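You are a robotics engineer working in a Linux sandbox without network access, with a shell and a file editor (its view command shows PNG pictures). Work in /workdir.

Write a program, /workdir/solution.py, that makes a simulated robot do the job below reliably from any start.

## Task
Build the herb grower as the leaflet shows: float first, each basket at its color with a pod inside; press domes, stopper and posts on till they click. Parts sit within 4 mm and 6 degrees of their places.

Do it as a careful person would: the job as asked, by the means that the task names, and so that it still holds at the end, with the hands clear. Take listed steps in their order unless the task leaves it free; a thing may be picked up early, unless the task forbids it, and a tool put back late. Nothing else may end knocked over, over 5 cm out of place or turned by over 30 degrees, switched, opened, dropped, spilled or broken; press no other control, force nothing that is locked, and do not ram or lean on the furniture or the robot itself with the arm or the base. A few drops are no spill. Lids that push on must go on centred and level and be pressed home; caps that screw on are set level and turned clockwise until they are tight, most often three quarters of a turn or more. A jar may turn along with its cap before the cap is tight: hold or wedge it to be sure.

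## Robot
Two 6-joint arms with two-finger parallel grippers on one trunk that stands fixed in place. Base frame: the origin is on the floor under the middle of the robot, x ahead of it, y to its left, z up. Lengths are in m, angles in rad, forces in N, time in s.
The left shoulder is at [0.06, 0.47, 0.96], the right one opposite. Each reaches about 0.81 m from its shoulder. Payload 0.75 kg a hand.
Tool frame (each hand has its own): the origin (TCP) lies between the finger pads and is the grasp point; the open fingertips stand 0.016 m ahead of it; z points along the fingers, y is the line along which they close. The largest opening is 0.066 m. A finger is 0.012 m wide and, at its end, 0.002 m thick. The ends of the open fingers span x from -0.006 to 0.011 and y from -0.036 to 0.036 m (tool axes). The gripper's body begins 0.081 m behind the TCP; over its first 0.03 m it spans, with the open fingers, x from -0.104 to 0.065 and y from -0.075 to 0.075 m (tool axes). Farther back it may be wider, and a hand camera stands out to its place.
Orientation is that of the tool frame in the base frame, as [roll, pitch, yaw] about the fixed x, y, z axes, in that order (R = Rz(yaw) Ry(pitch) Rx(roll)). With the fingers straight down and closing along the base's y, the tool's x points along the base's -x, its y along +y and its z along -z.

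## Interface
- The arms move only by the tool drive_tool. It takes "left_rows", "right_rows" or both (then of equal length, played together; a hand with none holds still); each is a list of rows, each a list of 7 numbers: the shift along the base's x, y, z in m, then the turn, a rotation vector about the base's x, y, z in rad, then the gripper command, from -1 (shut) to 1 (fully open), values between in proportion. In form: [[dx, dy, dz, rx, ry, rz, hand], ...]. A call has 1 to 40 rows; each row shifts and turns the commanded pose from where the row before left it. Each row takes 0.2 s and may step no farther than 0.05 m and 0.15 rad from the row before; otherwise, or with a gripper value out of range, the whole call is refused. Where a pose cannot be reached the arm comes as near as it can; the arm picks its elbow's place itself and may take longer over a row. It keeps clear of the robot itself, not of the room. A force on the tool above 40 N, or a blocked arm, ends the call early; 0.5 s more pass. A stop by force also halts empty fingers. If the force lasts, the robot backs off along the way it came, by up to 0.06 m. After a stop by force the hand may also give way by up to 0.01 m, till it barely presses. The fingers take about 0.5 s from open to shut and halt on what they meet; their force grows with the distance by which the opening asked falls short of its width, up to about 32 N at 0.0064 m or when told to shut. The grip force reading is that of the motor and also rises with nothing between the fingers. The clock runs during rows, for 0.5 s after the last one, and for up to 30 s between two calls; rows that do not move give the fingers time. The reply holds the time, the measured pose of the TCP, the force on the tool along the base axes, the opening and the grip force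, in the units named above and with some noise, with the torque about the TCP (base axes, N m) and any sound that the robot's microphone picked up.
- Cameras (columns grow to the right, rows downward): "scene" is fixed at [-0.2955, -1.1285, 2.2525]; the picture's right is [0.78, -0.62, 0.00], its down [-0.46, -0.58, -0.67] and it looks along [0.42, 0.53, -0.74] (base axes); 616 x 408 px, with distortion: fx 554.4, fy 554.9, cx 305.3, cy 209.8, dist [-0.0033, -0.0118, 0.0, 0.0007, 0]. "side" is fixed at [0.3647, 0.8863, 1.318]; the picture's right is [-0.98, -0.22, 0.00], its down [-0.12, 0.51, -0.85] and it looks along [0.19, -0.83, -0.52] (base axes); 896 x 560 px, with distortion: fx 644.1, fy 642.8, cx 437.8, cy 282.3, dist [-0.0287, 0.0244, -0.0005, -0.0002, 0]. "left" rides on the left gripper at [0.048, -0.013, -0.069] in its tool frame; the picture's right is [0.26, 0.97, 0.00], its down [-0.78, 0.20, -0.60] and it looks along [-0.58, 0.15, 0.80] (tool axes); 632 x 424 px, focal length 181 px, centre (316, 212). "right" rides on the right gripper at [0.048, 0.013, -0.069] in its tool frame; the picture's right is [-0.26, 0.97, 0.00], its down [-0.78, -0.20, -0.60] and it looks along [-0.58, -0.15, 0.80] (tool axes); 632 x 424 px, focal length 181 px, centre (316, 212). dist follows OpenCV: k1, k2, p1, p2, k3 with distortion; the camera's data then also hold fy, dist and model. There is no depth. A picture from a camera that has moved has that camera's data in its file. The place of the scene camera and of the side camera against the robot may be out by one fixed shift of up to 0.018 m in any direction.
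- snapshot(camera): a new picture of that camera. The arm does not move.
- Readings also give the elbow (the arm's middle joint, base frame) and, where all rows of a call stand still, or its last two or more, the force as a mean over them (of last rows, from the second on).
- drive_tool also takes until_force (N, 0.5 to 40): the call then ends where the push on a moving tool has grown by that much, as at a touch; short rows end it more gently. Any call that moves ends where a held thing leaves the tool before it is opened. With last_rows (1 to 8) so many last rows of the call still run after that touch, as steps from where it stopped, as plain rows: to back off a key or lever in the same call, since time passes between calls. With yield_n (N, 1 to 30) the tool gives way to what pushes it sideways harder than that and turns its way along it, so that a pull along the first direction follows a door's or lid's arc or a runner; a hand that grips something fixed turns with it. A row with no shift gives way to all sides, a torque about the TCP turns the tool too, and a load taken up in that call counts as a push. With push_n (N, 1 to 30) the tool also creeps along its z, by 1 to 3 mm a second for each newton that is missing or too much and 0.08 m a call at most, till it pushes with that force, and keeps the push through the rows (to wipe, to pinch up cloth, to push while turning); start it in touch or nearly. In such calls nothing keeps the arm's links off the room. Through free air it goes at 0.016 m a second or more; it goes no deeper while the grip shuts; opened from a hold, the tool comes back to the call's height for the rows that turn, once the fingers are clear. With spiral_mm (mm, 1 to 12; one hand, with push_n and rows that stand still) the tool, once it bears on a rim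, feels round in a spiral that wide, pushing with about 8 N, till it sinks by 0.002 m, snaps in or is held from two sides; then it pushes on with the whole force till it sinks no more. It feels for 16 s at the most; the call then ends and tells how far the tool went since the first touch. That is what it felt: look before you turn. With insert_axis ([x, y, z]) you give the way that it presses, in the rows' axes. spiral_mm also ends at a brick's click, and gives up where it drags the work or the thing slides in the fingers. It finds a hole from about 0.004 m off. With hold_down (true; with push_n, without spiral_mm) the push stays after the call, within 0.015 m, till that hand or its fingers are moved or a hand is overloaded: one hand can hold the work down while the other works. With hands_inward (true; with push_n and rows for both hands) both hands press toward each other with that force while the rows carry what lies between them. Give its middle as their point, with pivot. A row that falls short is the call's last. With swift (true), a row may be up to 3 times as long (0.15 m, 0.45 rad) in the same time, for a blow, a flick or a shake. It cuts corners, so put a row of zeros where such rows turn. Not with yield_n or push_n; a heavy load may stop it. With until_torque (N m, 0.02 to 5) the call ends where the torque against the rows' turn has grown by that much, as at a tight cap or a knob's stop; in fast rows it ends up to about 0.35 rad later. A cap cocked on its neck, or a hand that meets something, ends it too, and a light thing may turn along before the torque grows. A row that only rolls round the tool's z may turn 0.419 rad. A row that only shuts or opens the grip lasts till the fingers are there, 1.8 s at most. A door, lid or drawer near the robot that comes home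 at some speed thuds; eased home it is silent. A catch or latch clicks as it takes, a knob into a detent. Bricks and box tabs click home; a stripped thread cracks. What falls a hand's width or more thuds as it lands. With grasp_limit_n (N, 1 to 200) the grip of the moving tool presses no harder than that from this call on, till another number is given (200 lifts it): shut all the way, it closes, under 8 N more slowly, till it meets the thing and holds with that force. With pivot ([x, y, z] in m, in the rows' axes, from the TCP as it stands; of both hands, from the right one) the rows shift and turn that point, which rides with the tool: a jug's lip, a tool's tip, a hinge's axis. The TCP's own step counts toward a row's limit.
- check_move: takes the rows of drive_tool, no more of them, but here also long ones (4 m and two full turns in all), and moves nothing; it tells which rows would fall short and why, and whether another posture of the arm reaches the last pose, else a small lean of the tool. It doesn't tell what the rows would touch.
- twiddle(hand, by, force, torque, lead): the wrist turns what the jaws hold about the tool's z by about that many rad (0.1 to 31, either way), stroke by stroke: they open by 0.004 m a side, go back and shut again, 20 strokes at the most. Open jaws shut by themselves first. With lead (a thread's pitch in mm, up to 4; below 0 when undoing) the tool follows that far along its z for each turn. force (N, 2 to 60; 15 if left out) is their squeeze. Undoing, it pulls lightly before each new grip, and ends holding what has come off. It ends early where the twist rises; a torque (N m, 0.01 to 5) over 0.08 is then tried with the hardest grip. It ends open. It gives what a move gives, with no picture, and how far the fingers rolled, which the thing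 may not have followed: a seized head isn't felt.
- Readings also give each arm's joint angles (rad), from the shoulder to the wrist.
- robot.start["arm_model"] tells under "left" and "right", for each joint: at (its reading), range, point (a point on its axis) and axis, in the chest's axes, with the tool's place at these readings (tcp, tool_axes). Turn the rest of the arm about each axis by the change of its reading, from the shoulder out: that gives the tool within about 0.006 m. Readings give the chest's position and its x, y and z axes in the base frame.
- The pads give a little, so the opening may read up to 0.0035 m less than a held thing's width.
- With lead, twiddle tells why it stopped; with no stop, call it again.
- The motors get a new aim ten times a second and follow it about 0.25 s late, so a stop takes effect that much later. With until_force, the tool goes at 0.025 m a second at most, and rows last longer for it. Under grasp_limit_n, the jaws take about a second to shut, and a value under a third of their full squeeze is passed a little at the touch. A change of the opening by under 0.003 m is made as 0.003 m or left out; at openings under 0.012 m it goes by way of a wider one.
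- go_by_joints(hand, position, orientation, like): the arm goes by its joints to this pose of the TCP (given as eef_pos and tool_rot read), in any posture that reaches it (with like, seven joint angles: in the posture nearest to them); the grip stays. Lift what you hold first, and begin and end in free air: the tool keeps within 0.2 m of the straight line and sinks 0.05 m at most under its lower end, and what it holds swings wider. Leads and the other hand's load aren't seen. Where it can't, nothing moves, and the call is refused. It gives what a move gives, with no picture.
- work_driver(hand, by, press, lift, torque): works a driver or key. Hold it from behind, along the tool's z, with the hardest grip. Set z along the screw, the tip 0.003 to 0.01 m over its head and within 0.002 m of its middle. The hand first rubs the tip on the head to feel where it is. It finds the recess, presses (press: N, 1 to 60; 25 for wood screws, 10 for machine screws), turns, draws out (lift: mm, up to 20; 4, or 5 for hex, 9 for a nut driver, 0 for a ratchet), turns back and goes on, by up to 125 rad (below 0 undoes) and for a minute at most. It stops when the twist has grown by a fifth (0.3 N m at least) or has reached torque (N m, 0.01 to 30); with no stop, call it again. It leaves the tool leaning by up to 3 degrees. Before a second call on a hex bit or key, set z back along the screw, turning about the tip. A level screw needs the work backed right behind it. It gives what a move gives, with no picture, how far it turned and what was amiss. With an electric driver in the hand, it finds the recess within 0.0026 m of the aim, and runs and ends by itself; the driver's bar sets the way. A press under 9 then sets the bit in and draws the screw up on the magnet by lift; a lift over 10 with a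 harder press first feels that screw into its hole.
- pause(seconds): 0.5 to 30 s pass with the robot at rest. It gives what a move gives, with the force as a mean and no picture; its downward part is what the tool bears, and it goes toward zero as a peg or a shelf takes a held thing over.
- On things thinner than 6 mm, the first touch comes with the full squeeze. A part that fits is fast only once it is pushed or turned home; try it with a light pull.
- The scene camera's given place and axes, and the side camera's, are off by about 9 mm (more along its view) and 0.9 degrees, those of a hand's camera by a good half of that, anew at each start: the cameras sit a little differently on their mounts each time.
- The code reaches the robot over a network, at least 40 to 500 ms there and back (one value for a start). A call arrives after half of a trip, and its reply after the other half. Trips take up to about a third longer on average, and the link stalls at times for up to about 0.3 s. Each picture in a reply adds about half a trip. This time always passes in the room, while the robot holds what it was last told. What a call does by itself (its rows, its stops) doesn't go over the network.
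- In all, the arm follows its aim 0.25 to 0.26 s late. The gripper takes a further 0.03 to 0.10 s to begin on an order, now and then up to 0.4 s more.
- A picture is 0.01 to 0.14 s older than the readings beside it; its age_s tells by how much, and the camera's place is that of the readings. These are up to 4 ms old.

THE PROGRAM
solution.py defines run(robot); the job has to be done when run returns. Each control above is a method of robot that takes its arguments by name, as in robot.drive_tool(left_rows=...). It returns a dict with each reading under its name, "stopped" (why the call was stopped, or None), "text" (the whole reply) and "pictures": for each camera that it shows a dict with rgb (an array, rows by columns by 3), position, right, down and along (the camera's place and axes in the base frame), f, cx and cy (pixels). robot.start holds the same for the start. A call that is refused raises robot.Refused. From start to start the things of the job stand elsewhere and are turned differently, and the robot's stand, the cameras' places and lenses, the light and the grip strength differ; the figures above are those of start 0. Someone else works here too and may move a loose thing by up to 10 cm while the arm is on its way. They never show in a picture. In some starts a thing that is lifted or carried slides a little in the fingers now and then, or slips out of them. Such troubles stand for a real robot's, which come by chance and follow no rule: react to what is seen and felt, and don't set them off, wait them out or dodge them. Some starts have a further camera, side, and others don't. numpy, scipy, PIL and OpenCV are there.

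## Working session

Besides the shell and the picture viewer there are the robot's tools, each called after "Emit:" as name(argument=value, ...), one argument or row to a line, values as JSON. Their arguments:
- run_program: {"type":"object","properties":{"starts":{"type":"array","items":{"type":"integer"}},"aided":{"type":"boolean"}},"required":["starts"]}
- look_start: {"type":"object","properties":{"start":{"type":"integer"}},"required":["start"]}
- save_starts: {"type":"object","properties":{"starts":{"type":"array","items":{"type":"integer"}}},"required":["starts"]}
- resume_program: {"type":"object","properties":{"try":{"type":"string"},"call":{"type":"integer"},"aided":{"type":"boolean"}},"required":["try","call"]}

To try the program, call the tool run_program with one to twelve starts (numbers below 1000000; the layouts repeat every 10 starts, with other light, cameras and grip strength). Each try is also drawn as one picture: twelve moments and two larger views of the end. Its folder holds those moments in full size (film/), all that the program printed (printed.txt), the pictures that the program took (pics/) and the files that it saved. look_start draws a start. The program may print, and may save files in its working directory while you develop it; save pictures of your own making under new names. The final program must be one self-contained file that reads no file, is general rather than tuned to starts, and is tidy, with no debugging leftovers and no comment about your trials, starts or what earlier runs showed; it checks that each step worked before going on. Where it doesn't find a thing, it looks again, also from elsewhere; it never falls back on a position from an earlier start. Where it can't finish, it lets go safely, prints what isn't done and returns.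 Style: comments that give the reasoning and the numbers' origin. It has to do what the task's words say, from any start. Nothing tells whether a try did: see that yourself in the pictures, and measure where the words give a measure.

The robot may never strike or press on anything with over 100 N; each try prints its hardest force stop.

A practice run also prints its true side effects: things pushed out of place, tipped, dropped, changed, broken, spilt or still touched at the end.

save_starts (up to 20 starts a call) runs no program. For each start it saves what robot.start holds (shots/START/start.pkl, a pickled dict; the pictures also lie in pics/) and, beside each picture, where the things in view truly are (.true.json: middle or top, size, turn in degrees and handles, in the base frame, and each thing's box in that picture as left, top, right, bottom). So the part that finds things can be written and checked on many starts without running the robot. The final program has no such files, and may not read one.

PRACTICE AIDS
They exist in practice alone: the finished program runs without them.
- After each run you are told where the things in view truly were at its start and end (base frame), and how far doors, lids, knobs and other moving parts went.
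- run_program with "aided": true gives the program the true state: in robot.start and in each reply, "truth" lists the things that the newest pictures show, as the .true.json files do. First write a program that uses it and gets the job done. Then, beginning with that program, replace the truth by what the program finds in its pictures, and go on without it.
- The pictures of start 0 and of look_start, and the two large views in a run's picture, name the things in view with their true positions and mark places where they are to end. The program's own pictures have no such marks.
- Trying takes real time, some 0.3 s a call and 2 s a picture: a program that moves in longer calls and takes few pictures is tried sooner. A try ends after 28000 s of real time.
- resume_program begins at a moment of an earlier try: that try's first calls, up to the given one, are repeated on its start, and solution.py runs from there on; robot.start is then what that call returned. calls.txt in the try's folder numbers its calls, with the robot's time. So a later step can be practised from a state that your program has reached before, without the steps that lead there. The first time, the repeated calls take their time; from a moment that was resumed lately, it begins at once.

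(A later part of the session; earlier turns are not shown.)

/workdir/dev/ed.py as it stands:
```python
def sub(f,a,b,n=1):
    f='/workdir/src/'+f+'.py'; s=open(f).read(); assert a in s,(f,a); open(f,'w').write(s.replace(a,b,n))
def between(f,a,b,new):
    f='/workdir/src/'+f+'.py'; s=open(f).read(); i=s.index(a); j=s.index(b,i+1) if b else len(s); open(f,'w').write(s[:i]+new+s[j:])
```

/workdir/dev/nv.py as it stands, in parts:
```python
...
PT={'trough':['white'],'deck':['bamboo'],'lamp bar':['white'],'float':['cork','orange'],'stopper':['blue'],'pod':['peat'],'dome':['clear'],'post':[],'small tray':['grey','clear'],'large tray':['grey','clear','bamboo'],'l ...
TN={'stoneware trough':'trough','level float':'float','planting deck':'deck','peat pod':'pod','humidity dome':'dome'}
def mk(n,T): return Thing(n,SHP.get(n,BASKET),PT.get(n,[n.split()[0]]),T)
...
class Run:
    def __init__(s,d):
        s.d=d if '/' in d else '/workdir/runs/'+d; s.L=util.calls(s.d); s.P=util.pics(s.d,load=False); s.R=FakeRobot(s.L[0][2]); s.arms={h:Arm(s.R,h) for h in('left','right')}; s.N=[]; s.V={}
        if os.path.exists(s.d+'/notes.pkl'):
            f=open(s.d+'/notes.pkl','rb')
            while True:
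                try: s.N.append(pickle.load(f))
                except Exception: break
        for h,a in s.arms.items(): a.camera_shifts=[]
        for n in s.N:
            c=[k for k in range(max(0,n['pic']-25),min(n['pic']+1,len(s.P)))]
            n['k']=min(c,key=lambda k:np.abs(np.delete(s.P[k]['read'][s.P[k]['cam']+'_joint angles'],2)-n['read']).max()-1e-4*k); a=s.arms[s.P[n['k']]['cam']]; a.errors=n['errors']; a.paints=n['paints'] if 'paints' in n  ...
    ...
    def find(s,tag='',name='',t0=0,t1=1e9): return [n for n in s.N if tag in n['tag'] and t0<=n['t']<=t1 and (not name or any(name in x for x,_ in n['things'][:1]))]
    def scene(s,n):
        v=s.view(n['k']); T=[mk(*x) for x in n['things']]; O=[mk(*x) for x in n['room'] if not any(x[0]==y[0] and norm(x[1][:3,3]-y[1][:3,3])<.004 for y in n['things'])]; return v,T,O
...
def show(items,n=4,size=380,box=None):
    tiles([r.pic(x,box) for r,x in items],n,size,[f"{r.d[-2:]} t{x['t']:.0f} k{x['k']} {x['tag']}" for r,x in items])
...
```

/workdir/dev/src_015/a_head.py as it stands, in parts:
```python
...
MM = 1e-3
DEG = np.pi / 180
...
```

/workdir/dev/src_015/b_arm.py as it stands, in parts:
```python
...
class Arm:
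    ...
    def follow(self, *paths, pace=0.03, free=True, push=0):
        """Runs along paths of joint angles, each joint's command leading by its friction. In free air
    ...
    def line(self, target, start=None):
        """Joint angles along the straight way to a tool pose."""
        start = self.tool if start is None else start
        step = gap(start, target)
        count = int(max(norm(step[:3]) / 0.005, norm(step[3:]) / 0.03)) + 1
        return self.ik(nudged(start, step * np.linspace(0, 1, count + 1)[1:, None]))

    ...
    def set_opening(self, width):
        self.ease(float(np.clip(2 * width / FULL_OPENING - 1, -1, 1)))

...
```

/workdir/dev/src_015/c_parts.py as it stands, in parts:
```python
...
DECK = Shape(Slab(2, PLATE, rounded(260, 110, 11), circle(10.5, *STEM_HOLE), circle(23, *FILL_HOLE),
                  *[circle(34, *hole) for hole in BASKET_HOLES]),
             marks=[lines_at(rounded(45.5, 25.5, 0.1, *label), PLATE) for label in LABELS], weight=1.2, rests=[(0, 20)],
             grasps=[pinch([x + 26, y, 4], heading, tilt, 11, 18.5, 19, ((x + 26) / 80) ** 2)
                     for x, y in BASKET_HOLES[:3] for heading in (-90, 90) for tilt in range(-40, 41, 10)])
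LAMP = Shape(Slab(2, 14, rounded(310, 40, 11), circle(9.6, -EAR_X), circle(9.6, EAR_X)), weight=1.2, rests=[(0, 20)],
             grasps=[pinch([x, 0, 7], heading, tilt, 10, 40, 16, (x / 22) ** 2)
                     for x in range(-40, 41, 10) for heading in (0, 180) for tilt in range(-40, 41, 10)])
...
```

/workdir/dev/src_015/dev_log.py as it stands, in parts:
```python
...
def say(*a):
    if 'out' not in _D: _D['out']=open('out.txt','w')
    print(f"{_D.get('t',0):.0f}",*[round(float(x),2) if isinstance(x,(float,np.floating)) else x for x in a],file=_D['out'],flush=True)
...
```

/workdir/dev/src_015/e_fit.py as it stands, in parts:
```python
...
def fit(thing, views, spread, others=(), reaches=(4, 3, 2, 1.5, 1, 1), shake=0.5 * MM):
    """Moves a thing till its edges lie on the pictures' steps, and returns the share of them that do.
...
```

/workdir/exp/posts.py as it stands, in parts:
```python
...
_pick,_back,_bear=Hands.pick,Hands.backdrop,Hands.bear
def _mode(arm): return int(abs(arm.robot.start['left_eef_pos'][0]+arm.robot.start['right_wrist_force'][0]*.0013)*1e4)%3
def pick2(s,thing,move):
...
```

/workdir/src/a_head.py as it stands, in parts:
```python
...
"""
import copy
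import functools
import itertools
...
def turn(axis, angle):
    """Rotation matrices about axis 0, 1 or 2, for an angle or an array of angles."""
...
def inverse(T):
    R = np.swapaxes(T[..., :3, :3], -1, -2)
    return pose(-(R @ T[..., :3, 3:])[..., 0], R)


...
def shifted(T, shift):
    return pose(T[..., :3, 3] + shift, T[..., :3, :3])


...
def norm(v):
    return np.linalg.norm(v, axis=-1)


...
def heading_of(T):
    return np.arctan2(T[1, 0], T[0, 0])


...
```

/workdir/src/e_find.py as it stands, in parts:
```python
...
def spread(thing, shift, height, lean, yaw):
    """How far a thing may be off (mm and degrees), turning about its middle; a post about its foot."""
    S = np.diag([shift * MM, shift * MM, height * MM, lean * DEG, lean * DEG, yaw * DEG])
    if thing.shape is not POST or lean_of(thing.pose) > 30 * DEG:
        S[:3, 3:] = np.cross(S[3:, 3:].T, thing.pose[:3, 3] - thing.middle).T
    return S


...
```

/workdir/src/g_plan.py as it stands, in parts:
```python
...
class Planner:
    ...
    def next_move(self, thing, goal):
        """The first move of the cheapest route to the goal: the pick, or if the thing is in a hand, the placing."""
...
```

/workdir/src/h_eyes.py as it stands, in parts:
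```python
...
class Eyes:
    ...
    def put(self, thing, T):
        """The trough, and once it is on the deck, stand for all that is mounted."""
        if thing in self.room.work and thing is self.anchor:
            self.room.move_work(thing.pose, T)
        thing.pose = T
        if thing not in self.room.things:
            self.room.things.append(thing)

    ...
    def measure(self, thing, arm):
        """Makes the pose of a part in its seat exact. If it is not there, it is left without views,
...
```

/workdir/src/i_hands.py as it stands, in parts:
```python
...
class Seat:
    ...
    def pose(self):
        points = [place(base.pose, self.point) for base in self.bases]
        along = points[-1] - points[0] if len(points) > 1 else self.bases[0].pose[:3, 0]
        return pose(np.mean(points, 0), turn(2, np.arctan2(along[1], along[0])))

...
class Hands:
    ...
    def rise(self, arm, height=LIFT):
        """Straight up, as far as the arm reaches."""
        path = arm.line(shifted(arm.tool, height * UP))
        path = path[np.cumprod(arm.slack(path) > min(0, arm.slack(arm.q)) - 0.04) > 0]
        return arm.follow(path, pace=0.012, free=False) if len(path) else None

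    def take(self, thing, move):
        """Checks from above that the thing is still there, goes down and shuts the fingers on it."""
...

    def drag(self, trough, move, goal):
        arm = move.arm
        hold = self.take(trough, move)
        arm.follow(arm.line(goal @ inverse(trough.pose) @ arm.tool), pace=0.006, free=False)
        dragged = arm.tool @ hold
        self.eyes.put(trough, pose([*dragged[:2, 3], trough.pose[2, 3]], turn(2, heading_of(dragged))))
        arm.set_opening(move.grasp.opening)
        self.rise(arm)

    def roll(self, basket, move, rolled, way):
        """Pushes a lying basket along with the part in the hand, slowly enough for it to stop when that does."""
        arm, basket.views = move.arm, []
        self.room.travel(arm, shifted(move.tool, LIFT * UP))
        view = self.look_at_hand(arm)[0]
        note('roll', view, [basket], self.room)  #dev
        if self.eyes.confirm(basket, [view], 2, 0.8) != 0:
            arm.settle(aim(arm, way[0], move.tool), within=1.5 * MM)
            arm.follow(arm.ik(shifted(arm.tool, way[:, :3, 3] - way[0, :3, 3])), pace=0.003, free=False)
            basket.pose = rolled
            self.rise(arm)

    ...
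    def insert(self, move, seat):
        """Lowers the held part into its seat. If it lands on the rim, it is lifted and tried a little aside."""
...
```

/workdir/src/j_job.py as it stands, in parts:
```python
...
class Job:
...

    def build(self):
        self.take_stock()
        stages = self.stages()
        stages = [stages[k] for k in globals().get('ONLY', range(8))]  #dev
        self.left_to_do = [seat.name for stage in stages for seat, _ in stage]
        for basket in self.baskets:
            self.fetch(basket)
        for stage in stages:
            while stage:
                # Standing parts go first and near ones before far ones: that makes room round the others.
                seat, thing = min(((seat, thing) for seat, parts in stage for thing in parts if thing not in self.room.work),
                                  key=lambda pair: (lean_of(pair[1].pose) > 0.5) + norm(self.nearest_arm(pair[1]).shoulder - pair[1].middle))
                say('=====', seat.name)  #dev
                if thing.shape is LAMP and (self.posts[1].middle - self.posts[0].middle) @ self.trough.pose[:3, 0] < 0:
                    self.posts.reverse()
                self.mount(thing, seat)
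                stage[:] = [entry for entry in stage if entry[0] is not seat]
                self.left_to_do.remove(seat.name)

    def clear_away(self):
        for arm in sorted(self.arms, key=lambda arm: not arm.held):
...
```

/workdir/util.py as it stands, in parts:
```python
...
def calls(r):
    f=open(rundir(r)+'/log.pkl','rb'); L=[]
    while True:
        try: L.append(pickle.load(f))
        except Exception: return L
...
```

```bash
cd /workdir; for s in 203 209; do echo == $s; awk '/===== lamp/{f=1} f' runs/016_start$s/out.txt | cut -c1-200; done; cat runs/016_start203/printed.txt | tail -30
```

```text
== 203
372 ===== lamp bar
381 locate lamp bar 0.85 0.65 lean 0.11 [522.1 427.2 766.1] [-0.4 -0.2  1.7]
381   [46] inspect
381   [46] inspect
381 pick lamp bar left 0.8
391 confirm deck 0.9 1 [0.7 1.8 0.2] [-0.   0.  -1.3]
391 find post False 2.15 0.87 [599.7 255.4 771.6] [-0.8  0.2 57.3]
391   [48] measure
391   [48] measure
391 pick lamp bar left 0.8
402 confirm deck 0.97 1 [ 0.5 -1.8 -0.2] [-0.   0.   0.5]
402 find post False 1.73 0.82 [383.   75.6 772. ] [ 0.4 -1.4 57.3]
402   [50] measure
402   [50] measure
402 pick lamp bar left 0.82
408 confirm lamp bar 0.91 1 [-0.2  0.3  0. ] [ 0.  0. -0.]
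408   [51] hover
414 down [-1.  -0.5 -0.8  3.8  2.9 -2.2] tilt 0.0
415 shut lamp bar 39.3 40.0 33.3 [-1.4 -0.7 -0.9  0.8  5.2 -0.7]
418 in hand lamp bar 0 0.89 0.3 first 0.89 0.3 [-0.1  0.6 -0.9] [ 0.3  0.2 -0. ] w 39.3
418   [52] held
418 picked lamp bar askew False False -0.7 0.89
418 place lamp bar left True 0.81
428 in hand lamp bar 0 0.89 0.38 first 0.89 0.38 [0.  0.1 0.4] [-0.1 -0.1  0. ] w 39.3
428   [53] held
428 confirm deck 0.89 1 [0.  0.1 0. ] [ 0. -0.  0.]
428   [53] line up
433 above (0, 0) [-0.4 -0.2 21.2  3.   1.9 -1. ] tilt 0.39
434 lower 10.5 17.4 [ 0.1 -0.5 17.2 -5.  -5.8  1.2] [16.9, -12.0, 6.5]
436 lower 10.5 17.82 [  0.6  -0.8  17.3  -9.7 -12.3   1.3] [-11.7, 7.3, 4.3]
446 rub [-0.7 -0.5 12.4  4.8  4.3 -4.9]
448 lower -4.0 9.87 [  0.7  -0.8   9.3 -17.7 -20.1   4.8] [13.4, -8.3, 8.5]
458 rub [ 0.3  0.7  5.1  3.6  2.7 -3.7]
460 lower -4.0 1.28 [ 1.   0.5  0.9 -1.6 -4.6  1.4] [16.5, -11.4, 3.8]
460 in hand lamp bar 0 0.89 0.36 first 0.89 0.36 [-0.1  0.1  0. ] [-0.1 -1.1  0.1] w 39.3
460   [54] held
460 short 3.55 [ 1.   0.5  0.9 -1.6 -4.6  1.4]
474 confirm deck 0.94 1 [-0.4  0.5  0. ] [ 0.   0.  -0.4]
474 confirm lamp bar 0.94 1 [-3.3 -2.5  1.6] [ 0.5 -0.1  1.4]
474   [56] measure
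474   [56] measure
474 seated? lamp bar [-2.9 -3.1  1.6] 0.55 [-2.3 -0.3]
== 209
627 ===== lamp bar
636 locate lamp bar 0.77 0.49 lean 1.6 [575.4 343.  766.4] [-0.9 11.7  0.1]
636   [78] inspect
636   [78] inspect
636 pick lamp bar left 1.58
648 confirm deck 0.71 1 [-1.  -1.9 -0. ] [ 0.  -0.   0.2]
648 find post False 1.63 0.75 [359.5  40.  773.6] [-0.3 -0.8 57.3]
648   [80] measure
648   [80] measure
648 pick lamp bar left 1.66
659 confirm deck 0.76 1 [1.2 1.1 0.3] [-0. -0.  0.]
659 confirm large tray 0.86 1 [-1.1  0.8 -1.6] [0.  0.  0.2]
659 find post False 1.74 0.74 [605.  179.  772.6] [ 0.1 -0.7 57.3]
659   [82] measure
659   [82] measure
659 pick lamp bar left 1.75
668 confirm lamp bar 0.77 1 [ 1.9  0.3 -0.1] [0.  0.  0.1]
668   [83] hover
673 down [ 0.9  0.8  1.5  0.6 -3.   0.3] tilt 20.0
675 down [ 0.5  0.1  0.1 -0.8 -2.8  0.7] tilt 20.0
677 shut lamp bar 39.4 40.0 32.6 [ 0.4  0.1 -0.1 -0.8 -2.7  0.6]
679 in hand lamp bar 0 0.84 0.44 first 0.84 0.44 [0.2 0.4 0.2] [ 0.1 -0.2  0.2] w 39.4
679   [84] held
679 picked lamp bar askew False False -0.6 0.84
679 place lamp bar left True 1.49
685 in hand lamp bar 0 0.83 0.39 first 0.83 0.39 [0.1 0.2 0.9] [ 0.  -0.1  0.1] w 39.4
685   [85] held
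685 confirm deck 0.77 1 [-1.1 -0.3 -0. ] [0.  0.  0.2]
685   [85] line up
687 above (0, 0) [-0.3  0.5 22.5 -0.1 -1.4  0.7] tilt 20.13
689 lower 10.5 11.47 [ 0.7  1.  10.7 -4.  -7.6  6.2] [1.8, -2.6, 4.4]
690 lower 3.75 10.26 [  2.    0.    8.6  -6.6 -15.9  -0.3] [8.8, -7.5, 12.6]
691 lower 3.75 10.3 [  1.9  -0.1   8.6  -5.3 -14.9   1.3] [-7.5, 8.2, 2.0]
701 rub [-0.9 -1.1  3.3 -2.8  7.8 -1.6]
702 lower -4.0 0.81 [  0.4  -0.5   0.4 -10.6  -2.6   0.1] [14.4, -15.9, 1.5]
702 in hand lamp bar 0 0.91 0.39 first 0.91 0.39 [-0.1  0.   1.8] [-0.4 -0.4  0.4] w 39.4
702   [86] held
702 short 0.65 [  0.4  -0.5   0.4 -10.6  -2.6   0.1]
719 confirm deck 0.74 1 [ 0.2 -0.1  0.4] [ 0.   0.  -0.2]
719 confirm lamp bar 0.85 1 [-1.9 -2.1  0.6] [-1.4 -0.8 -0.2]
719   [88] measure
719   [88] measure
719 seated? lamp bar [-2.1 -2.   0.2] 1.56 [ 0.  -1.1]
```

```bash
cd /workdir/dev; cat > w5.py <<'E'
from nv import *
import glob
def tr(L,n): 
    x=[t for t in L or [] if t['name']==n]; return x[0] if x else None
for d in sorted(glob.glob('/workdir/runs/'+sys.argv[1]+'_start*')):
    r=Run(d); H=r.find('held','lamp'); M=r.find('measure','lamp')
    if not M: continue
    def off(k):
        L=r.P[k]['truth']; a,b=tr(L,'lamp bar'),tr(L,'stoneware trough') or tr(L,'planting deck')
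        if not a or not b: return None
        return np.r_[(turn(2,-b['turn']*DEG if 'turn' in b else -b['yaw']*DEG)@(np.array(a['centre'])-b['centre']))[:2]*1000,(a.get('turn',a.get('yaw'))-b.get('turn',b.get('yaw'))+90)%180-90]
    h,m=H[-1],M[-1]
    R=dict(h['room']); yaw=heading_of(R['deck']); Q=turn(2,-yaw)
    est=(Q@(R['lamp bar'][:3,3]-R['deck'][:3,3]))[:2]*1000
    R=dict(m['room']); est2=np.r_[(Q@(R['lamp bar'][:3,3]-R['deck'][:3,3]))[:2]*1000,((heading_of(R['lamp bar'])-heading_of(R['deck']))/DEG+90)%180-90]
    c=r.P[h['k']]['call']; a=r.P[h['k']]['cam']; p=[np.array(r.L[c+i][2][a+'_eef_pos']) for i in range(5)]
    print(d[-11:],'held est',est,'true',off(h['k']),'moves',*[(Q@(x-p[0]))[:2]*1000 for x in p[1:4]],'end est',est2,'true',off(m['k']))
E
python w5.py '01[56]' 2>&1 | cut -c1-230; python - <<'E'
import sys; sys.path.insert(0,'/workdir'); import util
print(util.calls('/workdir/runs/016_start203')[-8][2].get('truth'))
E
```

```text
Traceback (most recent call last):
  File "/workdir/dev/w5.py", line 16, in <module>
    c=r.P[h['k']]['call']; a=r.P[h['k']]['cam']; p=[np.array(r.L[c+i][2][a+'_eef_pos']) for i in range(5)]
                                                             ~~~~~~~~~~~^^^^^^^^^^^^^^
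KeyError: 'left_eef_pos'
[{'name': 'stoneware trough', 'centre': [0.49, 0.168, 0.773], 'size': [0.308, 0.11, 0.066], 'yaw': -140.0, 'tilt': 0, 'foot_top_z': [0.74, 0.806]}, {'name': 'level float', 'centre': [0.612, -0.056, 0.79], 'size': [0.027, 0.027, 0.085], 'yaw': -86.0, 'tilt': 0, 'foot_top_z': [0.748, 0.833]}, {'name': 'planting deck', 'centre': [0.49, 0.166, 0.807], 'size': [0.26, 0.11, 0.014], 'yaw': -140.0, 'tilt': 0, 'foot_top_z': [0.8, 0.814]}, {'name': 'green seed basket', 'centre': [0.587, -0.251, 0.781], 'size': [0.043, 0.043, 0.058], 'yaw': -86.0, 'tilt': 0, 'foot_top_z': [0.752, 0.81]}, {'name': 'peat pod', 'centre': [0.386, -0.19, 0.771], 'size': [0.025, 0.025, 0.047], 'yaw': 175.0, 'tilt': 0, 'foot_top_z': [0.748, 0.795]}, {'name': 'purple seed basket', 'centre': [0.436, -0.261, 0.781], 'size': [0.043, 0.043, 0.058], 'yaw': -86.0, 'tilt': 0, 'foot_top_z': [0.752, 0.81]}, {'name': 'peat pod', 'centre': [0.452, -0.134, 0.771], 'size': [0.025, 0.025, 0.047], 'yaw': -7.0, 'tilt': 0, 'foot_top_z': [0.748, 0.795]}, {'name': 'yellow seed basket', 'centre': [0.663, -0.245, 0.781], 'size': [0.043, 0.043, 0.058], 'yaw': -86.0, 'tilt': 0, 'foot_top_z': [0.752, 0.81]}, {'name': 'peat pod', 'centre': [0.582, -0.181, 0.771], 'size': [0.025, 0.025, 0.047], 'yaw': -86.0, 'tilt': 0, 'foot_top_z': [0.748, 0.795]}, {'name': 'red seed basket', 'centre': [0.512, -0.256, 0.781], 'size': [0.043, 0.043, 0.058], 'yaw': -86.0, 'tilt': 0, 'foot_top_z': [0.752, 0.81]}, {'name': 'peat pod', 'centre': [0.658, -0.175, 0.771], 'size': [0.025, 0.025, 0.047], 'yaw': -86.0, 'tilt': 0, 'foot_top_z': [0.748, 0.795]}, {'name': 'lamp bar', 'centre': [0.488, 0.164, 0.938], 'size': [0.31, 0.04, 0.016], 'yaw': -139.0, 'tilt': 1, 'foot_top_z': [0.93, 0.946]}, {'name': 'humidity dome', 'centre': [0.38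, -0.122, 0.764], 'size': [0.041, 0.041, 0.032], 'yaw': -41.0, 'tilt': 0, 'foot_top_z': [0.748, 0.779]}, {'name': 'humidity dome', 'centre': [0.502, -0.119, 0.764], 'size': [0.041, 0.041, 0.032], 'yaw': -86.0, 'tilt': 0, 'foot_top_z': [0.748, 0.779]}, {'name': 'humidity dome', 'centre': [0.559, -0.093, 0.764], 'size': [0.041, 0.041, 0.032], 'yaw': 167.0, 'tilt': 0, 'foot_top_z': [0.748, 0.779]}, {'name': 'humidity dome', 'centre': [0.653, -0.108, 0.764], 'size': [0.041, 0.041, 0.032], 'yaw': -86.0, 'tilt': 0, 'foot_top_z': [0.748, 0.779]}]
```

```bash
cd /workdir/dev; sed -i "s/p=\[np.array(r.L\[c+i\]\[2\]\[a+'_eef_pos'\]) for i in range(5)\]/p=[np.array(x[2][a+'_eef_pos']) for x in r.L[c-1:c+7] if a+'_eef_pos' in x[2]]/" w5.py; python w5.py '01[56]' 2>&1 | cut -c1-230
```

```text
15_start114 held est [-0.9 -0.2] true [0. 0. 0.] moves [-0.1 -0.3] [-0.1 -0.2] [0.6 0.1] end est [0.7 0.1 0.4] true [0. 0. 0.]
15_start124 held est [ 2.  -0.5] true [ 2.2 -0.1  0. ] moves [-1.4  0.6] [-1.5  0.2] [-0.9 -0.5] end est [1.6 0.  0.4] true [0. 0. 0.]
15_start134 held est [-1.5  3.3] true [-2.   4.6  1. ] moves [ 1.2 -3.3] [ 0.8 -3.4] [ 0.8 -3.4] end est [ 0.1 -0.3  1. ] true [-0.9  0.5  1. ]
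015_start86 held est [-2.   0.2] true [0.8 0.7 0. ] moves [ 1.4 -0.8] [ 1.3 -0.7] [ 1.6 -1. ] end est [ 0.7 -0.3  0.1] true [ 1.4 -0.1  0. ]
015_start87 held est [-0.  -0.8] true [ 1.8 -1.4  1. ] moves [0.1 0. ] [0.1 0.2] [0.1 0.2] end est [ 0.8 -0.7  0.1] true [ 1.8 -1.4  1. ]
015_start88 held est [-0.2 -0. ] true [-0.9  1.1  1. ] moves [-0.3 -0.2] [-0.3 -0.2] [ 0.  -0.6] end est [-0.5 -0.   0.5] true [-0.9  1.1  1. ]
015_start89 held est [ 0.7 -1.5] true [0. 0. 0.] moves [0.2 0.9] [-0.   1.3] [-0.2  1.2] end est [-0.9  0.6  0.8] true [0.5 0.8 0. ]
015_start91 held est [ 2.2 -0.9] true [0. 0. 0.] moves [-0.6  0.3] [-0.9 -0.7] [-1.  -0.6] end est [-0.5 -0.5 -0.4] true [0. 0. 0.]
015_start93 held est [-2.2  1.7] true [-0.1  1.4  0. ] moves [ 0.6 -0.7] [ 1.1 -0.7] [ 1.1 -0.5] end est [-0.7  0.9  0.7] true [0.6 0.8 1. ]
015_start95 held est [-0.3 -0.4] true [ 3.  -1.1  0. ] moves [ 0.3 -0.1] [0.1 0.2] [-0.3 -0.2] end est [ 2.  -0.7  0.3] true [ 3.6 -0.3  0. ]
16_start200 held est [-2.6 -1.5] true [-2.2 -0.   1. ] moves [1.5 0.7] [1.8 1.2] [1.8 1.1] end est [ 0.2  0.1 -0.2] true [-0.5  1.3  1. ]
16_start202 held est [ 0.6 -0.1] true [1.9 0.6 1. ] moves [-0.1 -0. ] [-0.1 -0.6] [-1.5 -0.9] end est [ 0.5 -0.4  0.4] true [1.9 0.6 1. ]
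16_start203 held est [-0.4 -0. ] true [4.1 1.8 1. ] moves [-0.1 -0. ] [-0.2  0.1] [-0.1 -0.6] end est [ 3.3 -0.7  1.7] true [4.1 1.8 1. ]
16_start204 held est [ 0.7 -1.6] true [ 0.9 -0.5  0. ] moves [-1.1  1.1] [-1.3  1.2] [-1.   1.3] end est [ 0.9 -0.6  0.3] true [-0.9  0.5  0. ]
16_start205 held est [-3.5  0.1] true [-0.8  0.6  1. ] moves [ 2.5 -0.7] [ 2.5 -0.5] [ 2.8 -0.6] end est [ 1.8 -0.4  0.9] true [1.4 0.1 1. ]
16_start208 held est [5.4 1.7] true [4.3 2.6 0. ] moves [-3.6 -0.6] [-3.7 -0.9] [-3.4 -1. ] end est [1.3 0.1 0.7] true [0.2 2.  0. ]
16_start209 held est [ 0.  -1.1] true [-4.1 -1.1 -1. ] moves [0.2 0.6] [0.5 0.1] [-0.2  0. ] end est [-1.6  0.2 -0.2] true [-3.2 -1.6  0. ]
16_start210 held est [-0.9  1. ] true [-1.3 -0.5  0. ] moves [ 0.8 -0.8] [ 0.7 -0.9] [ 0.7 -1. ] end est [-1.6  0.1  0.3] true [-0.4 -0.9  0. ]
```

```bash
cd /workdir/dev; cat > w6.py <<'E'
from nv import *
import glob
it=[]
for d in ('015_start95','016_start203','016_start209'):
    r=Run(d); M=r.find('measure','lamp'); it+=[(r,r.find('held','lamp')[-1])]+[(r,m) for m in M[-2:]]
show(it,3,600)
E
python w6.py
```

```text
(no output)
```

View /workdir/v/a.png

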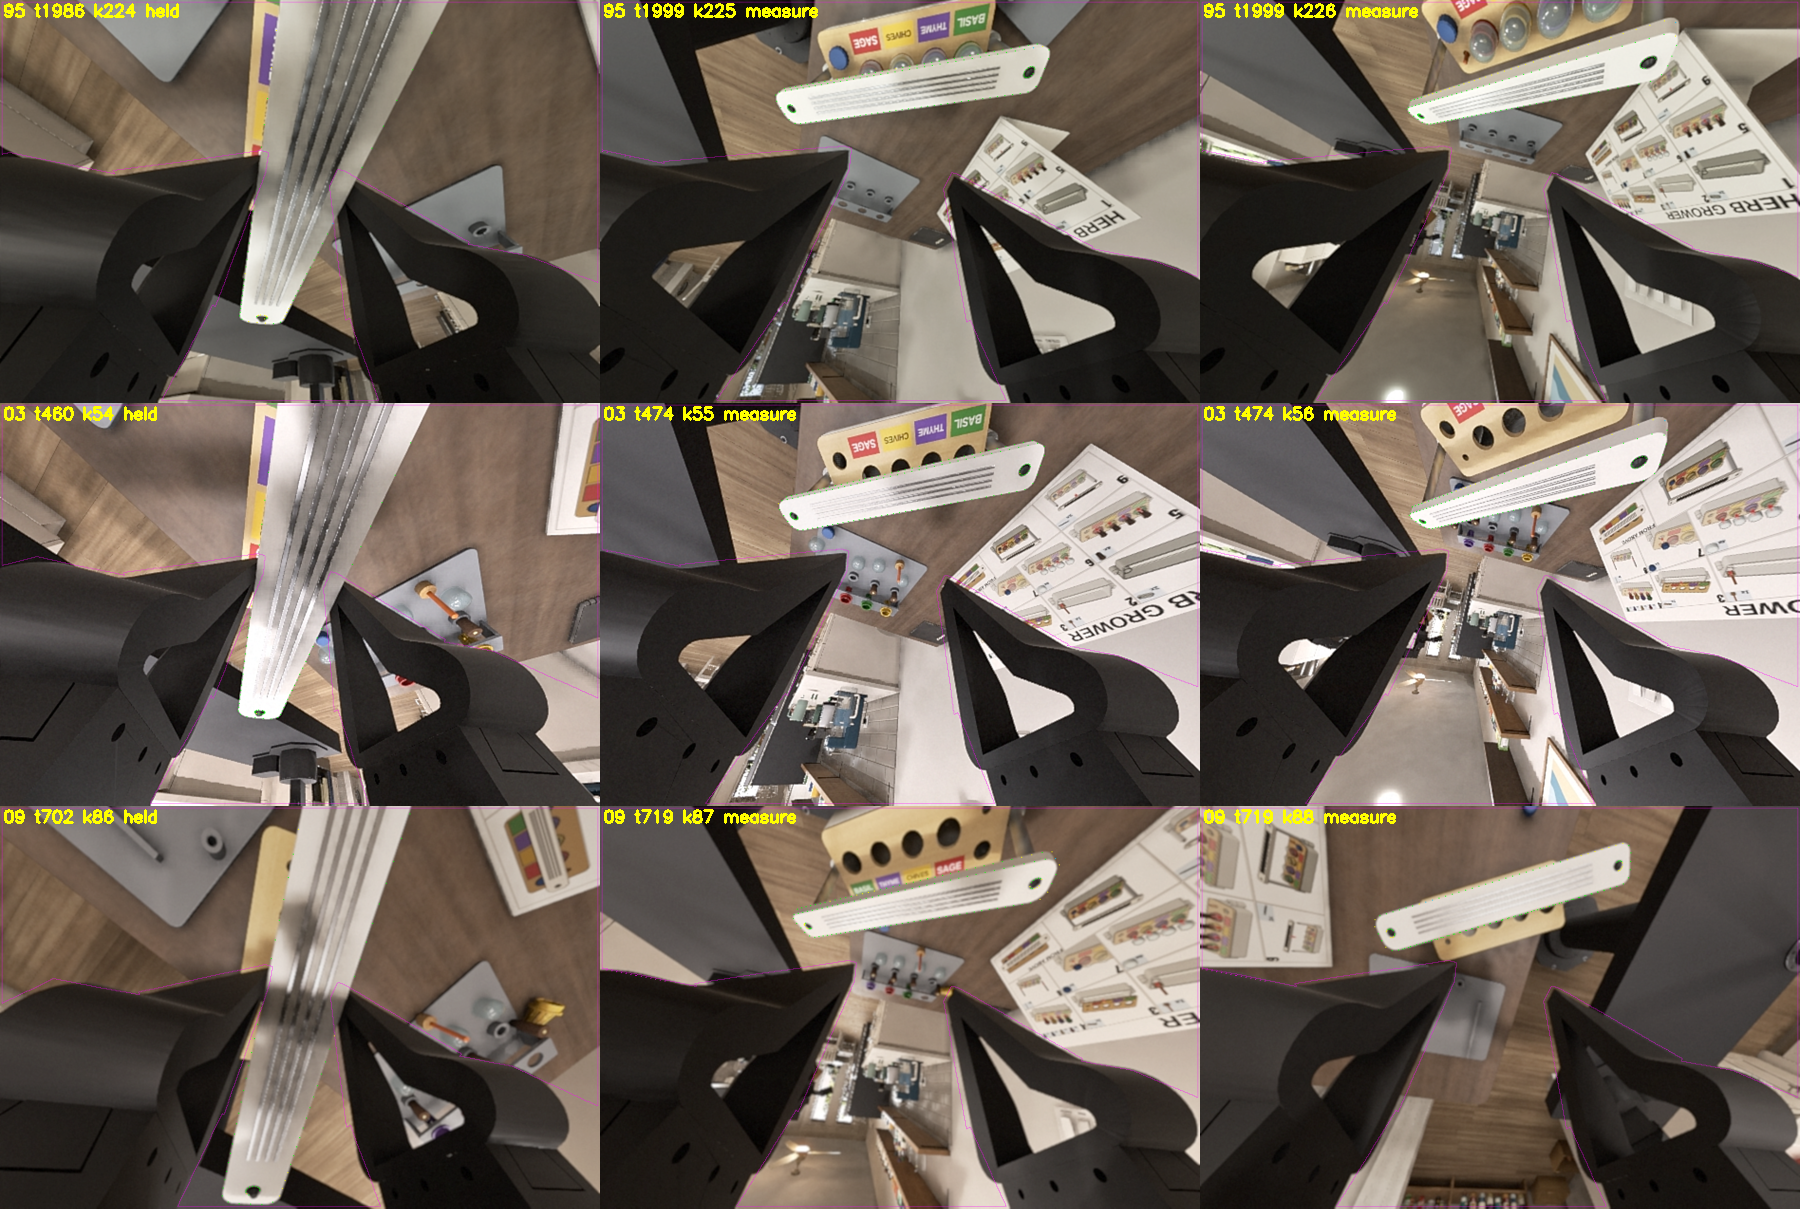

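```bash
cd /workdir/dev; cat > w7.py <<'E'
from nv import *
import glob
def tr(L,n): 
    x=[t for t in L or [] if t['name']==n]; return x[0] if x else None
E=[]
for d in sorted(glob.glob('/workdir/runs/'+sys.argv[1]+'_start*')):
    r=Run(d); M=r.find('measure','lamp')[-2:]
    if not M: continue
    L=r.P[M[-1]['k']]['truth']; a,b,c=tr(L,'lamp bar'),tr(L,'planting deck'),tr(L,'stoneware trough')
    if not(a and b): continue
    R=dict(M[-1]['room']); Q=turn(2,-heading_of(R['deck'])); true=(Q@(np.array(a['centre'])-b['centre']))[:2]*1000
    out=[]
    for ms in([M[0]],[M[1]],M):
        V=[r.scene(m)[0] for m in ms]; O=[mk(*x) for x in M[-1]['room']]; lamp=[t for t in O if t.shape is LAMP][0]; deck=[t for t in O if t.shape is DECK][0]
        fit(deck,V,spread(deck,4,1.5,0,1),O); fit(lamp,V,spread(lamp,4,1.5,.5,2),O); out.append((Q@(lamp.middle-deck.middle))*1000)
    old=(Q@(R['lamp bar'][:3,3]-R['deck'][:3,3]))[:2]*1000
    print(d[-11:],'true',true,'deck-trough',(Q@(np.array(b['centre'])-c['centre']))[:2]*1000 if c else None,'old',old,*out); E.append([old-true,(out[0]+out[1])[:2]/2-true,out[2][:2]-true])
print(np.sqrt((np.array(E)**2).mean(0)).round(2).tolist())
E
python w7.py '01[256]' 2>&1 | cut -c1-230
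```

```text
012_start64 true [ 0.9 -0.5] deck-trough [0. 0.] old [ 0.9 -0.2] [  1.4  -0.9 126.9] [  1.3   0.1 126.2] [  1.   -0.2 126. ]
012_start65 true [ 3.1 -2.5] deck-trough [0. 0.] old [ 2.8 -1.8] [  3.4  -2.  127.3] [  4.8  -2.5 127.2] [  3.2  -2.4 127.6]
012_start66 true [0.1 1.4] deck-trough [0.8 0.7] old [0.2 0.9] [  1.    0.7 127.9] [  0.4   1.2 127.5] [  0.4   1.  127.3]
012_start67 true [0. 0.] deck-trough [-0.5 -1.3] old [-0.2 -0.1] [  0.5   0.  127.1] [  1.4   0.3 127.2] [ -0.3  -0.1 127. ]
012_start68 true [0. 0.] deck-trough [0. 0.] old [-0.4  0. ] [ -0.2  -0.1 126.6] [ -2.9   0.2 127.5] [ -0.5  -0.1 126.8]
012_start69 true [0. 0.] deck-trough [-1.4 -0.4] old [ 0.3 -0.5] [ -0.6   0.5 127.1] [  0.6  -0.7 128.2] [  0.3  -0.4 128.3]
012_start70 true [1.3 0.5] deck-trough [-0.4 -0.9] old [0.4 0.1] [  0.5  -0.1 127.8] [  1.5   1.1 127.9] [  0.4  -0.1 127.3]
012_start71 true [-1. -2.] deck-trough [0. 0.] old [-0.8 -1.7] [ -0.1  -2.4 124.8] [ -0.9  -1.2 124.8] [ -0.9  -2.4 125.5]
012_start73 true [1.4 0.1] deck-trough [-0.8  0.6] old [1.7 0.4] [  1.6   0.5 126.7] [  3.4   0.  127. ] [  1.8   0.4 126.6]
012_start75 true [ 2.2 -0.5] deck-trough [0. 0.] old [ 1.3 -0. ] [  2.4  -0.1 127. ] [  0.8   0.5 126.2] [  1.5  -0.1 126.7]
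15_start114 true [0. 0.] deck-trough [0. 0.] old [0.7 0.1] [  1.1   0.4 125.9] [  1.7  -0.2 126.1] [  0.9   0.  126.2]
15_start124 true [1.4 0.4] deck-trough [-1.4 -0.4] old [1.6 0. ] [  2.2   0.3 125.9] [  2.2  -0.2 126.3] [  1.8  -0.1 126.1]
15_start134 true [-0.5 -0.9] deck-trough [-0.4  1.4] old [ 0.1 -0.3] [  0.9  -0.4 126.4] [  0.5  -0.2 126.4] [  0.2  -0.3 126.5]
015_start86 true [ 0.7 -0.8] deck-trough [0.8 0.7] old [ 0.7 -0.3] [  2.7   0.  125.8] [  0.7  -0.4 126.2] [  1.1  -0.  125.4]
015_start87 true [ 0.4 -0.9] deck-trough [ 1.3 -0.5] old [ 0.8 -0.7] [  1.7  -0.7 127.8] [  1.7  -0.9 127.2] [  1.   -0.7 127.6]
015_start88 true [0. 0.] deck-trough [-0.9  1.1] old [-0.5 -0. ] [ -0.    1.  125.6] [ -1.5  -0.1 127.1] [ -0.7  -0.1 126.6]
015_start89 true [0.5 0.9] deck-trough [0. 0.] old [-0.9  0.6] [ -3.4   1.2 126.3] [ -0.6   0.8 126.5] [ -1.3   0.7 125.7]
015_start91 true [0. 0.] deck-trough [0. 0.] old [-0.5 -0.5] [ -0.6  -0.5 126.4] [  0.3  -1.  126.2] [ -0.5  -0.9 126.5]
015_start93 true [0. 0.] deck-trough [0.6 0.8] old [-0.7  0.9] [ -0.1   0.9 126.6] [ -1.1   1.5 126.1] [ -0.9   1.4 126.1]
015_start95 true [ 2.2 -0.4] deck-trough [1.4 0.2] old [ 2.  -0.7] [  2.6  -0.6 127.4] [  3.7  -1.5 127.7] [  2.3  -0.9 127.6]
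16_start200 true [1.3 0.4] deck-trough [-1.8  0.9] old [0.2 0.1] [  0.2   0.2 126.2] [  0.8   2.5 126.6] [ -0.    0.3 125.3]
16_start202 true [ 1.3 -0.7] deck-trough [0.7 1.3] old [ 0.5 -0.4] [  1.6  -0.8 127. ] [ -0.    0.2 126.3] [  0.7  -0.9 127.1]
16_start203 true [2.8 0.3] deck-trough [1.3 1.5] old [ 3.3 -0.6] [  3.6  -0.1 127.3] [  4.7  -2.1 128.6] [  4.   -0.4 127.6]
16_start204 true [-0.5 -0.9] deck-trough [-0.4  1.4] old [ 0.9 -0.6] [  1.7  -0.5 126.1] [  1.3  -0.8 126.6] [  1.   -0.8 126.5]
16_start205 true [ 0.8 -0.6] deck-trough [0.6 0.8] old [ 1.8 -0.4] [  2.   -0.4 125.2] [  3.5  -1.4 126.5] [  2.2  -0.6 125.9]
16_start208 true [1.1 0.9] deck-trough [-0.9  1.1] old [1.3 0.2] [  1.7   0.5 128.1] [  1.9   0.3 127.9] [  2.3   0.5 128.3]
16_start209 true [-2.7 -0.7] deck-trough [-0.5 -0.9] old [-1.6  0.2] [ -2.5   0.2 126.9] [ -2.    0.2 127.5] [ -2.3   0.1 126.8]
16_start210 true [0. 0.] deck-trough [-0.4 -0.9] old [-1.6  0.1] [ -2.3   0.5 127.1] [ -2.1  -0.1 127.2] [ -1.8   0.2 126.8]
[[0.73, 0.47], [1.16, 0.55], [0.88, 0.49]]
```

```bash
cd /workdir && python - <<'E'
import sys; sys.path.insert(0,'dev')
from ed import *
between('i_hands','    def drag(self','    def roll(','''    def drag(self, thing, move, goal):
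        arm, step = move.arm, goal @ inverse(thing.pose)
        hold = self.take(thing, move)
        arm.follow(arm.line(step @ arm.tool), pace=0.006, free=False)
        dragged = arm.tool @ hold
        self.eyes.put(thing, pose([*dragged[:2, 3], thing.pose[2, 3]], turn(2, heading_of(dragged))))
        arm.set_opening(move.grasp.opening)
        self.rise(arm)

''')
sub('j_job','''    def build(self):''','''    def centre_lamp(self):
        """The posts have over 4 mm of play at their tops. The deck sits within 1.5 mm of the trough's
        middle and is measured to 0.7 mm, so the bar has to be within 1.8 mm of the deck's."""
        for _ in range(4):
            off = (self.deck.middle - self.lamp.middle) * [1, 1, 0]
            say('lamp off', off * 1000)  #dev
            if norm(off) < 1.8 * MM:
                return
            move = self.planner.next_move(self.lamp, self.lamp.pose)
            with contextlib.suppress(Trouble):
                self.hands.drag(self.lamp, move, shifted(self.lamp.pose, off))
            self.eyes.measure(self.lamp, move.arm)

    def build(self):''')
sub('j_job','''                self.left_to_do.remove(seat.name)
''','''                self.left_to_do.remove(seat.name)
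        self.centre_lamp()
''')
sub('a_head','import copy\n','import contextlib\nimport copy\n')
E
cat dev/tr.py; python dev/tr.py 016_start200 100 900 deck trough 'zzz' | cut -c1-150 | head -70
```

```text
# trace: out.txt lines interleaved with the truth of a thing relative to a base. tr.py RUN t0 t1 thing base [grep]
import sys,re; sys.path.insert(0,'/workdir'); import util, numpy as np
def trace(run,t0,t1,name,base,pat='',near=None):
    d='/workdir/runs/'+run; L=util.calls(d); t=0; T={}
    for nm,kw,rep in L:
        t=rep.get('time_s',t)
        if rep.get('truth'): T[round(t)]=rep['truth']
    for l in open(d+'/out.txt'):
        m=re.match(r'(\d+) ',l)
        if not m or not t0<=int(m[1])<=t1 or not re.search(pat,l): continue
        tr=T.get(int(m[1]),[]); B=[x for x in tr if base in x['name']]; A=[x for x in tr if name in x['name']]; s=''
        if A and B:
            a,b=min(((a,b) for a in A for b in B),key=lambda p:np.linalg.norm(np.subtract(p[0]['centre'],p[1]['centre'])+(1 if near is None else 0)*0)) if near is None else (min(A,key=lambda a:np.linalg.norm(np.subtract(a['centre'][:2],near))),B[0])
            y=np.radians(b['yaw']); v=np.subtract(a['centre'],b['centre'])*1000; c,sn=np.cos(y),np.sin(y)
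            s=f"TRUE {c*v[0]+sn*v[1]:.1f} {-sn*v[0]+c*v[1]:.1f} {v[2]:.0f} yaw {(a['yaw']-b['yaw']+180)%360-180:.0f} tilt {a['tilt']} z{[round(z*1000) for z in a['foot_top_z']]}" if name in('deck','lamp') else f"TRUE {v.round()} tilt {a['tilt']} at {np.round(np.array(a['centre'])*1000)}"
        print(l.strip()[:125],' ',s)
if __name__=='__main__':
    a=sys.argv; trace(a[1],int(a[2]),int(a[3]),a[4],a[5],a[6] if len(a)>6 else '',eval(a[7]) if len(a)>7 else None)
```

```bash
cd /workdir && python dev/tr.py 016_start200 190 900 deck trough '=====|TROUBLE|seated|short|lower|rub|press|snap|thud|held$|measure|pushed|set down' | cut -c1-170 | head -100
```

```text
207   [28] held   TRUE 199.3 244.4 42 yaw -26 tilt 0 z[807, 822]
215   [29] held   TRUE 1.3 -38.4 84 yaw 0 tilt 1 z[849, 865]
220 lower 22.0 23.06 [-1.   0.2 22.9  0.3 -0.7  1. ] [1.3, -1.9, 3.9]   TRUE -1.8 0.9 58 yaw 0 tilt 0 z[824, 838]
221 lower 13.67 15.7 [-0.9 -0.2 15.5 -1.  -2.3  2.9] [1.9, -1.9, 3.6]   TRUE -1.8 0.9 50 yaw 0 tilt 0 z[816, 831]
223 lower 5.33 6.9 [-0.7 -0.3  6.7 -1.  -2.3  2.9] [2.9, -1.8, 3.2]   TRUE -0.9 0.4 42 yaw 0 tilt 0 z[808, 822]
224 lower -3.0 -0.86 [ 0.1  0.1 -1.2 -2.3 -3.8 -0.1] [3.2, -2.6, 4.5]   TRUE -0.9 0.4 34 yaw 0 tilt 0 z[800, 814]
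234 rub [-0.2  0.4 -1.5 -0.8  4.  -7.8]   TRUE -0.4 -0.9 34 yaw 0 tilt 0 z[800, 814]
235 lower -4.0 -1.42 [-0.1  0.4 -1.5  0.8  0.1 -7.2] [-13.7, 12.4, 4.5]   TRUE -0.4 -0.9 34 yaw 0 tilt 0 z[800, 814]
235   [30] held   TRUE -0.4 -0.9 34 yaw 0 tilt 0 z[800, 814]
235 short -1.0 [-0.1  0.4 -1.5  0.8  0.1 -7.2]   TRUE -0.4 -0.9 34 yaw 0 tilt 0 z[800, 814]
249   [32] measure   TRUE -0.4 -0.9 34 yaw 0 tilt 0 z[800, 814]
249   [32] measure   TRUE -0.4 -0.9 34 yaw 0 tilt 0 z[800, 814]
249 seated? deck [ 0.2  0.1 -0.4] 0.41 [ 1.  -0.7]   TRUE -0.4 -0.9 34 yaw 0 tilt 0 z[800, 814]
249 ===== post   TRUE -0.4 -0.9 34 yaw 0 tilt 0 z[800, 814]
257 seated? post [-0.3 -0.3 -0.8] 0.0 [0. 0.]   TRUE -0.4 -0.9 34 yaw 0 tilt 0 z[800, 814]
280   [36] held   TRUE -0.4 -0.9 34 yaw 0 tilt 0 z[800, 814]
296   [38] held   TRUE -0.4 -0.9 34 yaw 0 tilt 0 z[800, 814]
304 lower 12.0 12.64 [ 0.3 -0.  12.6  1.4  1.1  2.5] [0.9, -2.1, 5.0]   TRUE -0.4 -0.9 34 yaw 0 tilt 0 z[800, 814]
306 lower 4.5 6.36 [ 0.5 -0.1  6.4 -4.9 -3.9  2.4] [4.6, -6.5, 8.8]   TRUE -0.4 -0.9 34 yaw 0 tilt 0 z[800, 814]
307 lower -3.0 4.49 [  1.4  -1.2   4.5 -11.9  -9.5   0.3] [6.2, -7.5, 15.6]   TRUE -0.4 -0.9 34 yaw 0 tilt 0 z[800, 814]
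307 short 4.49 [  1.4  -1.2   4.5 -11.9  -9.5   0.3]   TRUE -0.4 -0.9 34 yaw 0 tilt 0 z[800, 814]
319   [40] measure   TRUE 0.9 -0.4 34 yaw 0 tilt 0 z[800, 814]
319   [40] measure   TRUE 0.9 -0.4 34 yaw 0 tilt 0 z[800, 814]
319 seated? post [-0.5  0.4  2.5] 0.84 [-0.2  0.1]   TRUE 0.9 -0.4 34 yaw 0 tilt 0 z[800, 814]
336 press 6 [-0.3 -0.   0.  -1.7 -2.6 -0.1] [5.6, -8.4, 4.8] 7.5   TRUE 0.9 -0.4 34 yaw 0 tilt 0 z[800, 814]
337 press 11 [ 0.5 -1.1 -0.9 -0.9 -7.  -1.5] [-4.3, 5.3, 16.2] 7.5   TRUE -1.8 0.9 37 yaw 1 tilt 3 z[800, 821]
339    ! 140 heard: snap   TRUE -1.4 1.8 37 yaw 1 tilt 3 z[800, 821]
339 press 16 [ 0.3 -0.7 -5.2  4.6 -2.7 -1.6] [1.8, -3.6, 23.8] 7.5   TRUE -1.4 1.8 37 yaw 1 tilt 3 z[800, 821]
340 pushed post [-0.2 -0.7 -2.8  8.5 -2.2 -3.4]   TRUE -1.4 1.8 37 yaw 1 tilt 3 z[800, 821]
346 ===== post   TRUE -1.4 1.8 37 yaw 1 tilt 3 z[800, 821]
378   [45] held   TRUE -1.4 1.8 37 yaw 1 tilt 3 z[800, 821]
388 TROUBLE dropped   TRUE -1.4 1.8 37 yaw 1 tilt 3 z[800, 821]
456 TROUBLE the fingers did not close well on the post   TRUE -1.4 1.8 37 yaw 1 tilt 3 z[800, 821]
522 TROUBLE the post is not where it was   TRUE -1.4 1.8 37 yaw 1 tilt 3 z[800, 821]
585 TROUBLE the post is not where it was   TRUE -1.4 1.8 37 yaw 1 tilt 3 z[800, 821]
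623 TROUBLE the fingers did not close well on the post   TRUE -1.4 1.8 37 yaw 1 tilt 3 z[800, 821]
659 TROUBLE the fingers did not close well on the post   TRUE -1.8 0.9 37 yaw 1 tilt 3 z[800, 821]
793 seated? post [-0.  0. -0.] 0.0 [ 0. -0.]   TRUE -1.8 0.9 37 yaw 1 tilt 3 z[800, 821]
852   [105] held   TRUE -1.8 0.9 37 yaw 1 tilt 3 z[800, 821]
860   [106] held   TRUE -1.8 0.9 37 yaw 1 tilt 3 z[800, 821]
866 lower 3.0 4.86 [ 0.2 -1.1  4.9  2.   0.  -5.3] [-5.0, 12.6, 5.5]   TRUE -1.8 0.9 37 yaw 1 tilt 3 z[800, 821]
867 lower -2.5 0.33 [ 0.6 -0.5  0.3 -1.4 -7.3 -1.9] [-0.9, 0.0, 6.9]   TRUE -1.8 0.9 37 yaw 1 tilt 3 z[800, 821]
867 set down [ 0.6 -0.5  0.3 -1.4 -7.3 -1.9] [338.8 -56.  747.8]   TRUE -1.8 0.9 37 yaw 1 tilt 3 z[800, 821]
872   [107] set down   TRUE -1.8 0.9 37 yaw 1 tilt 3 z[800, 821]
```

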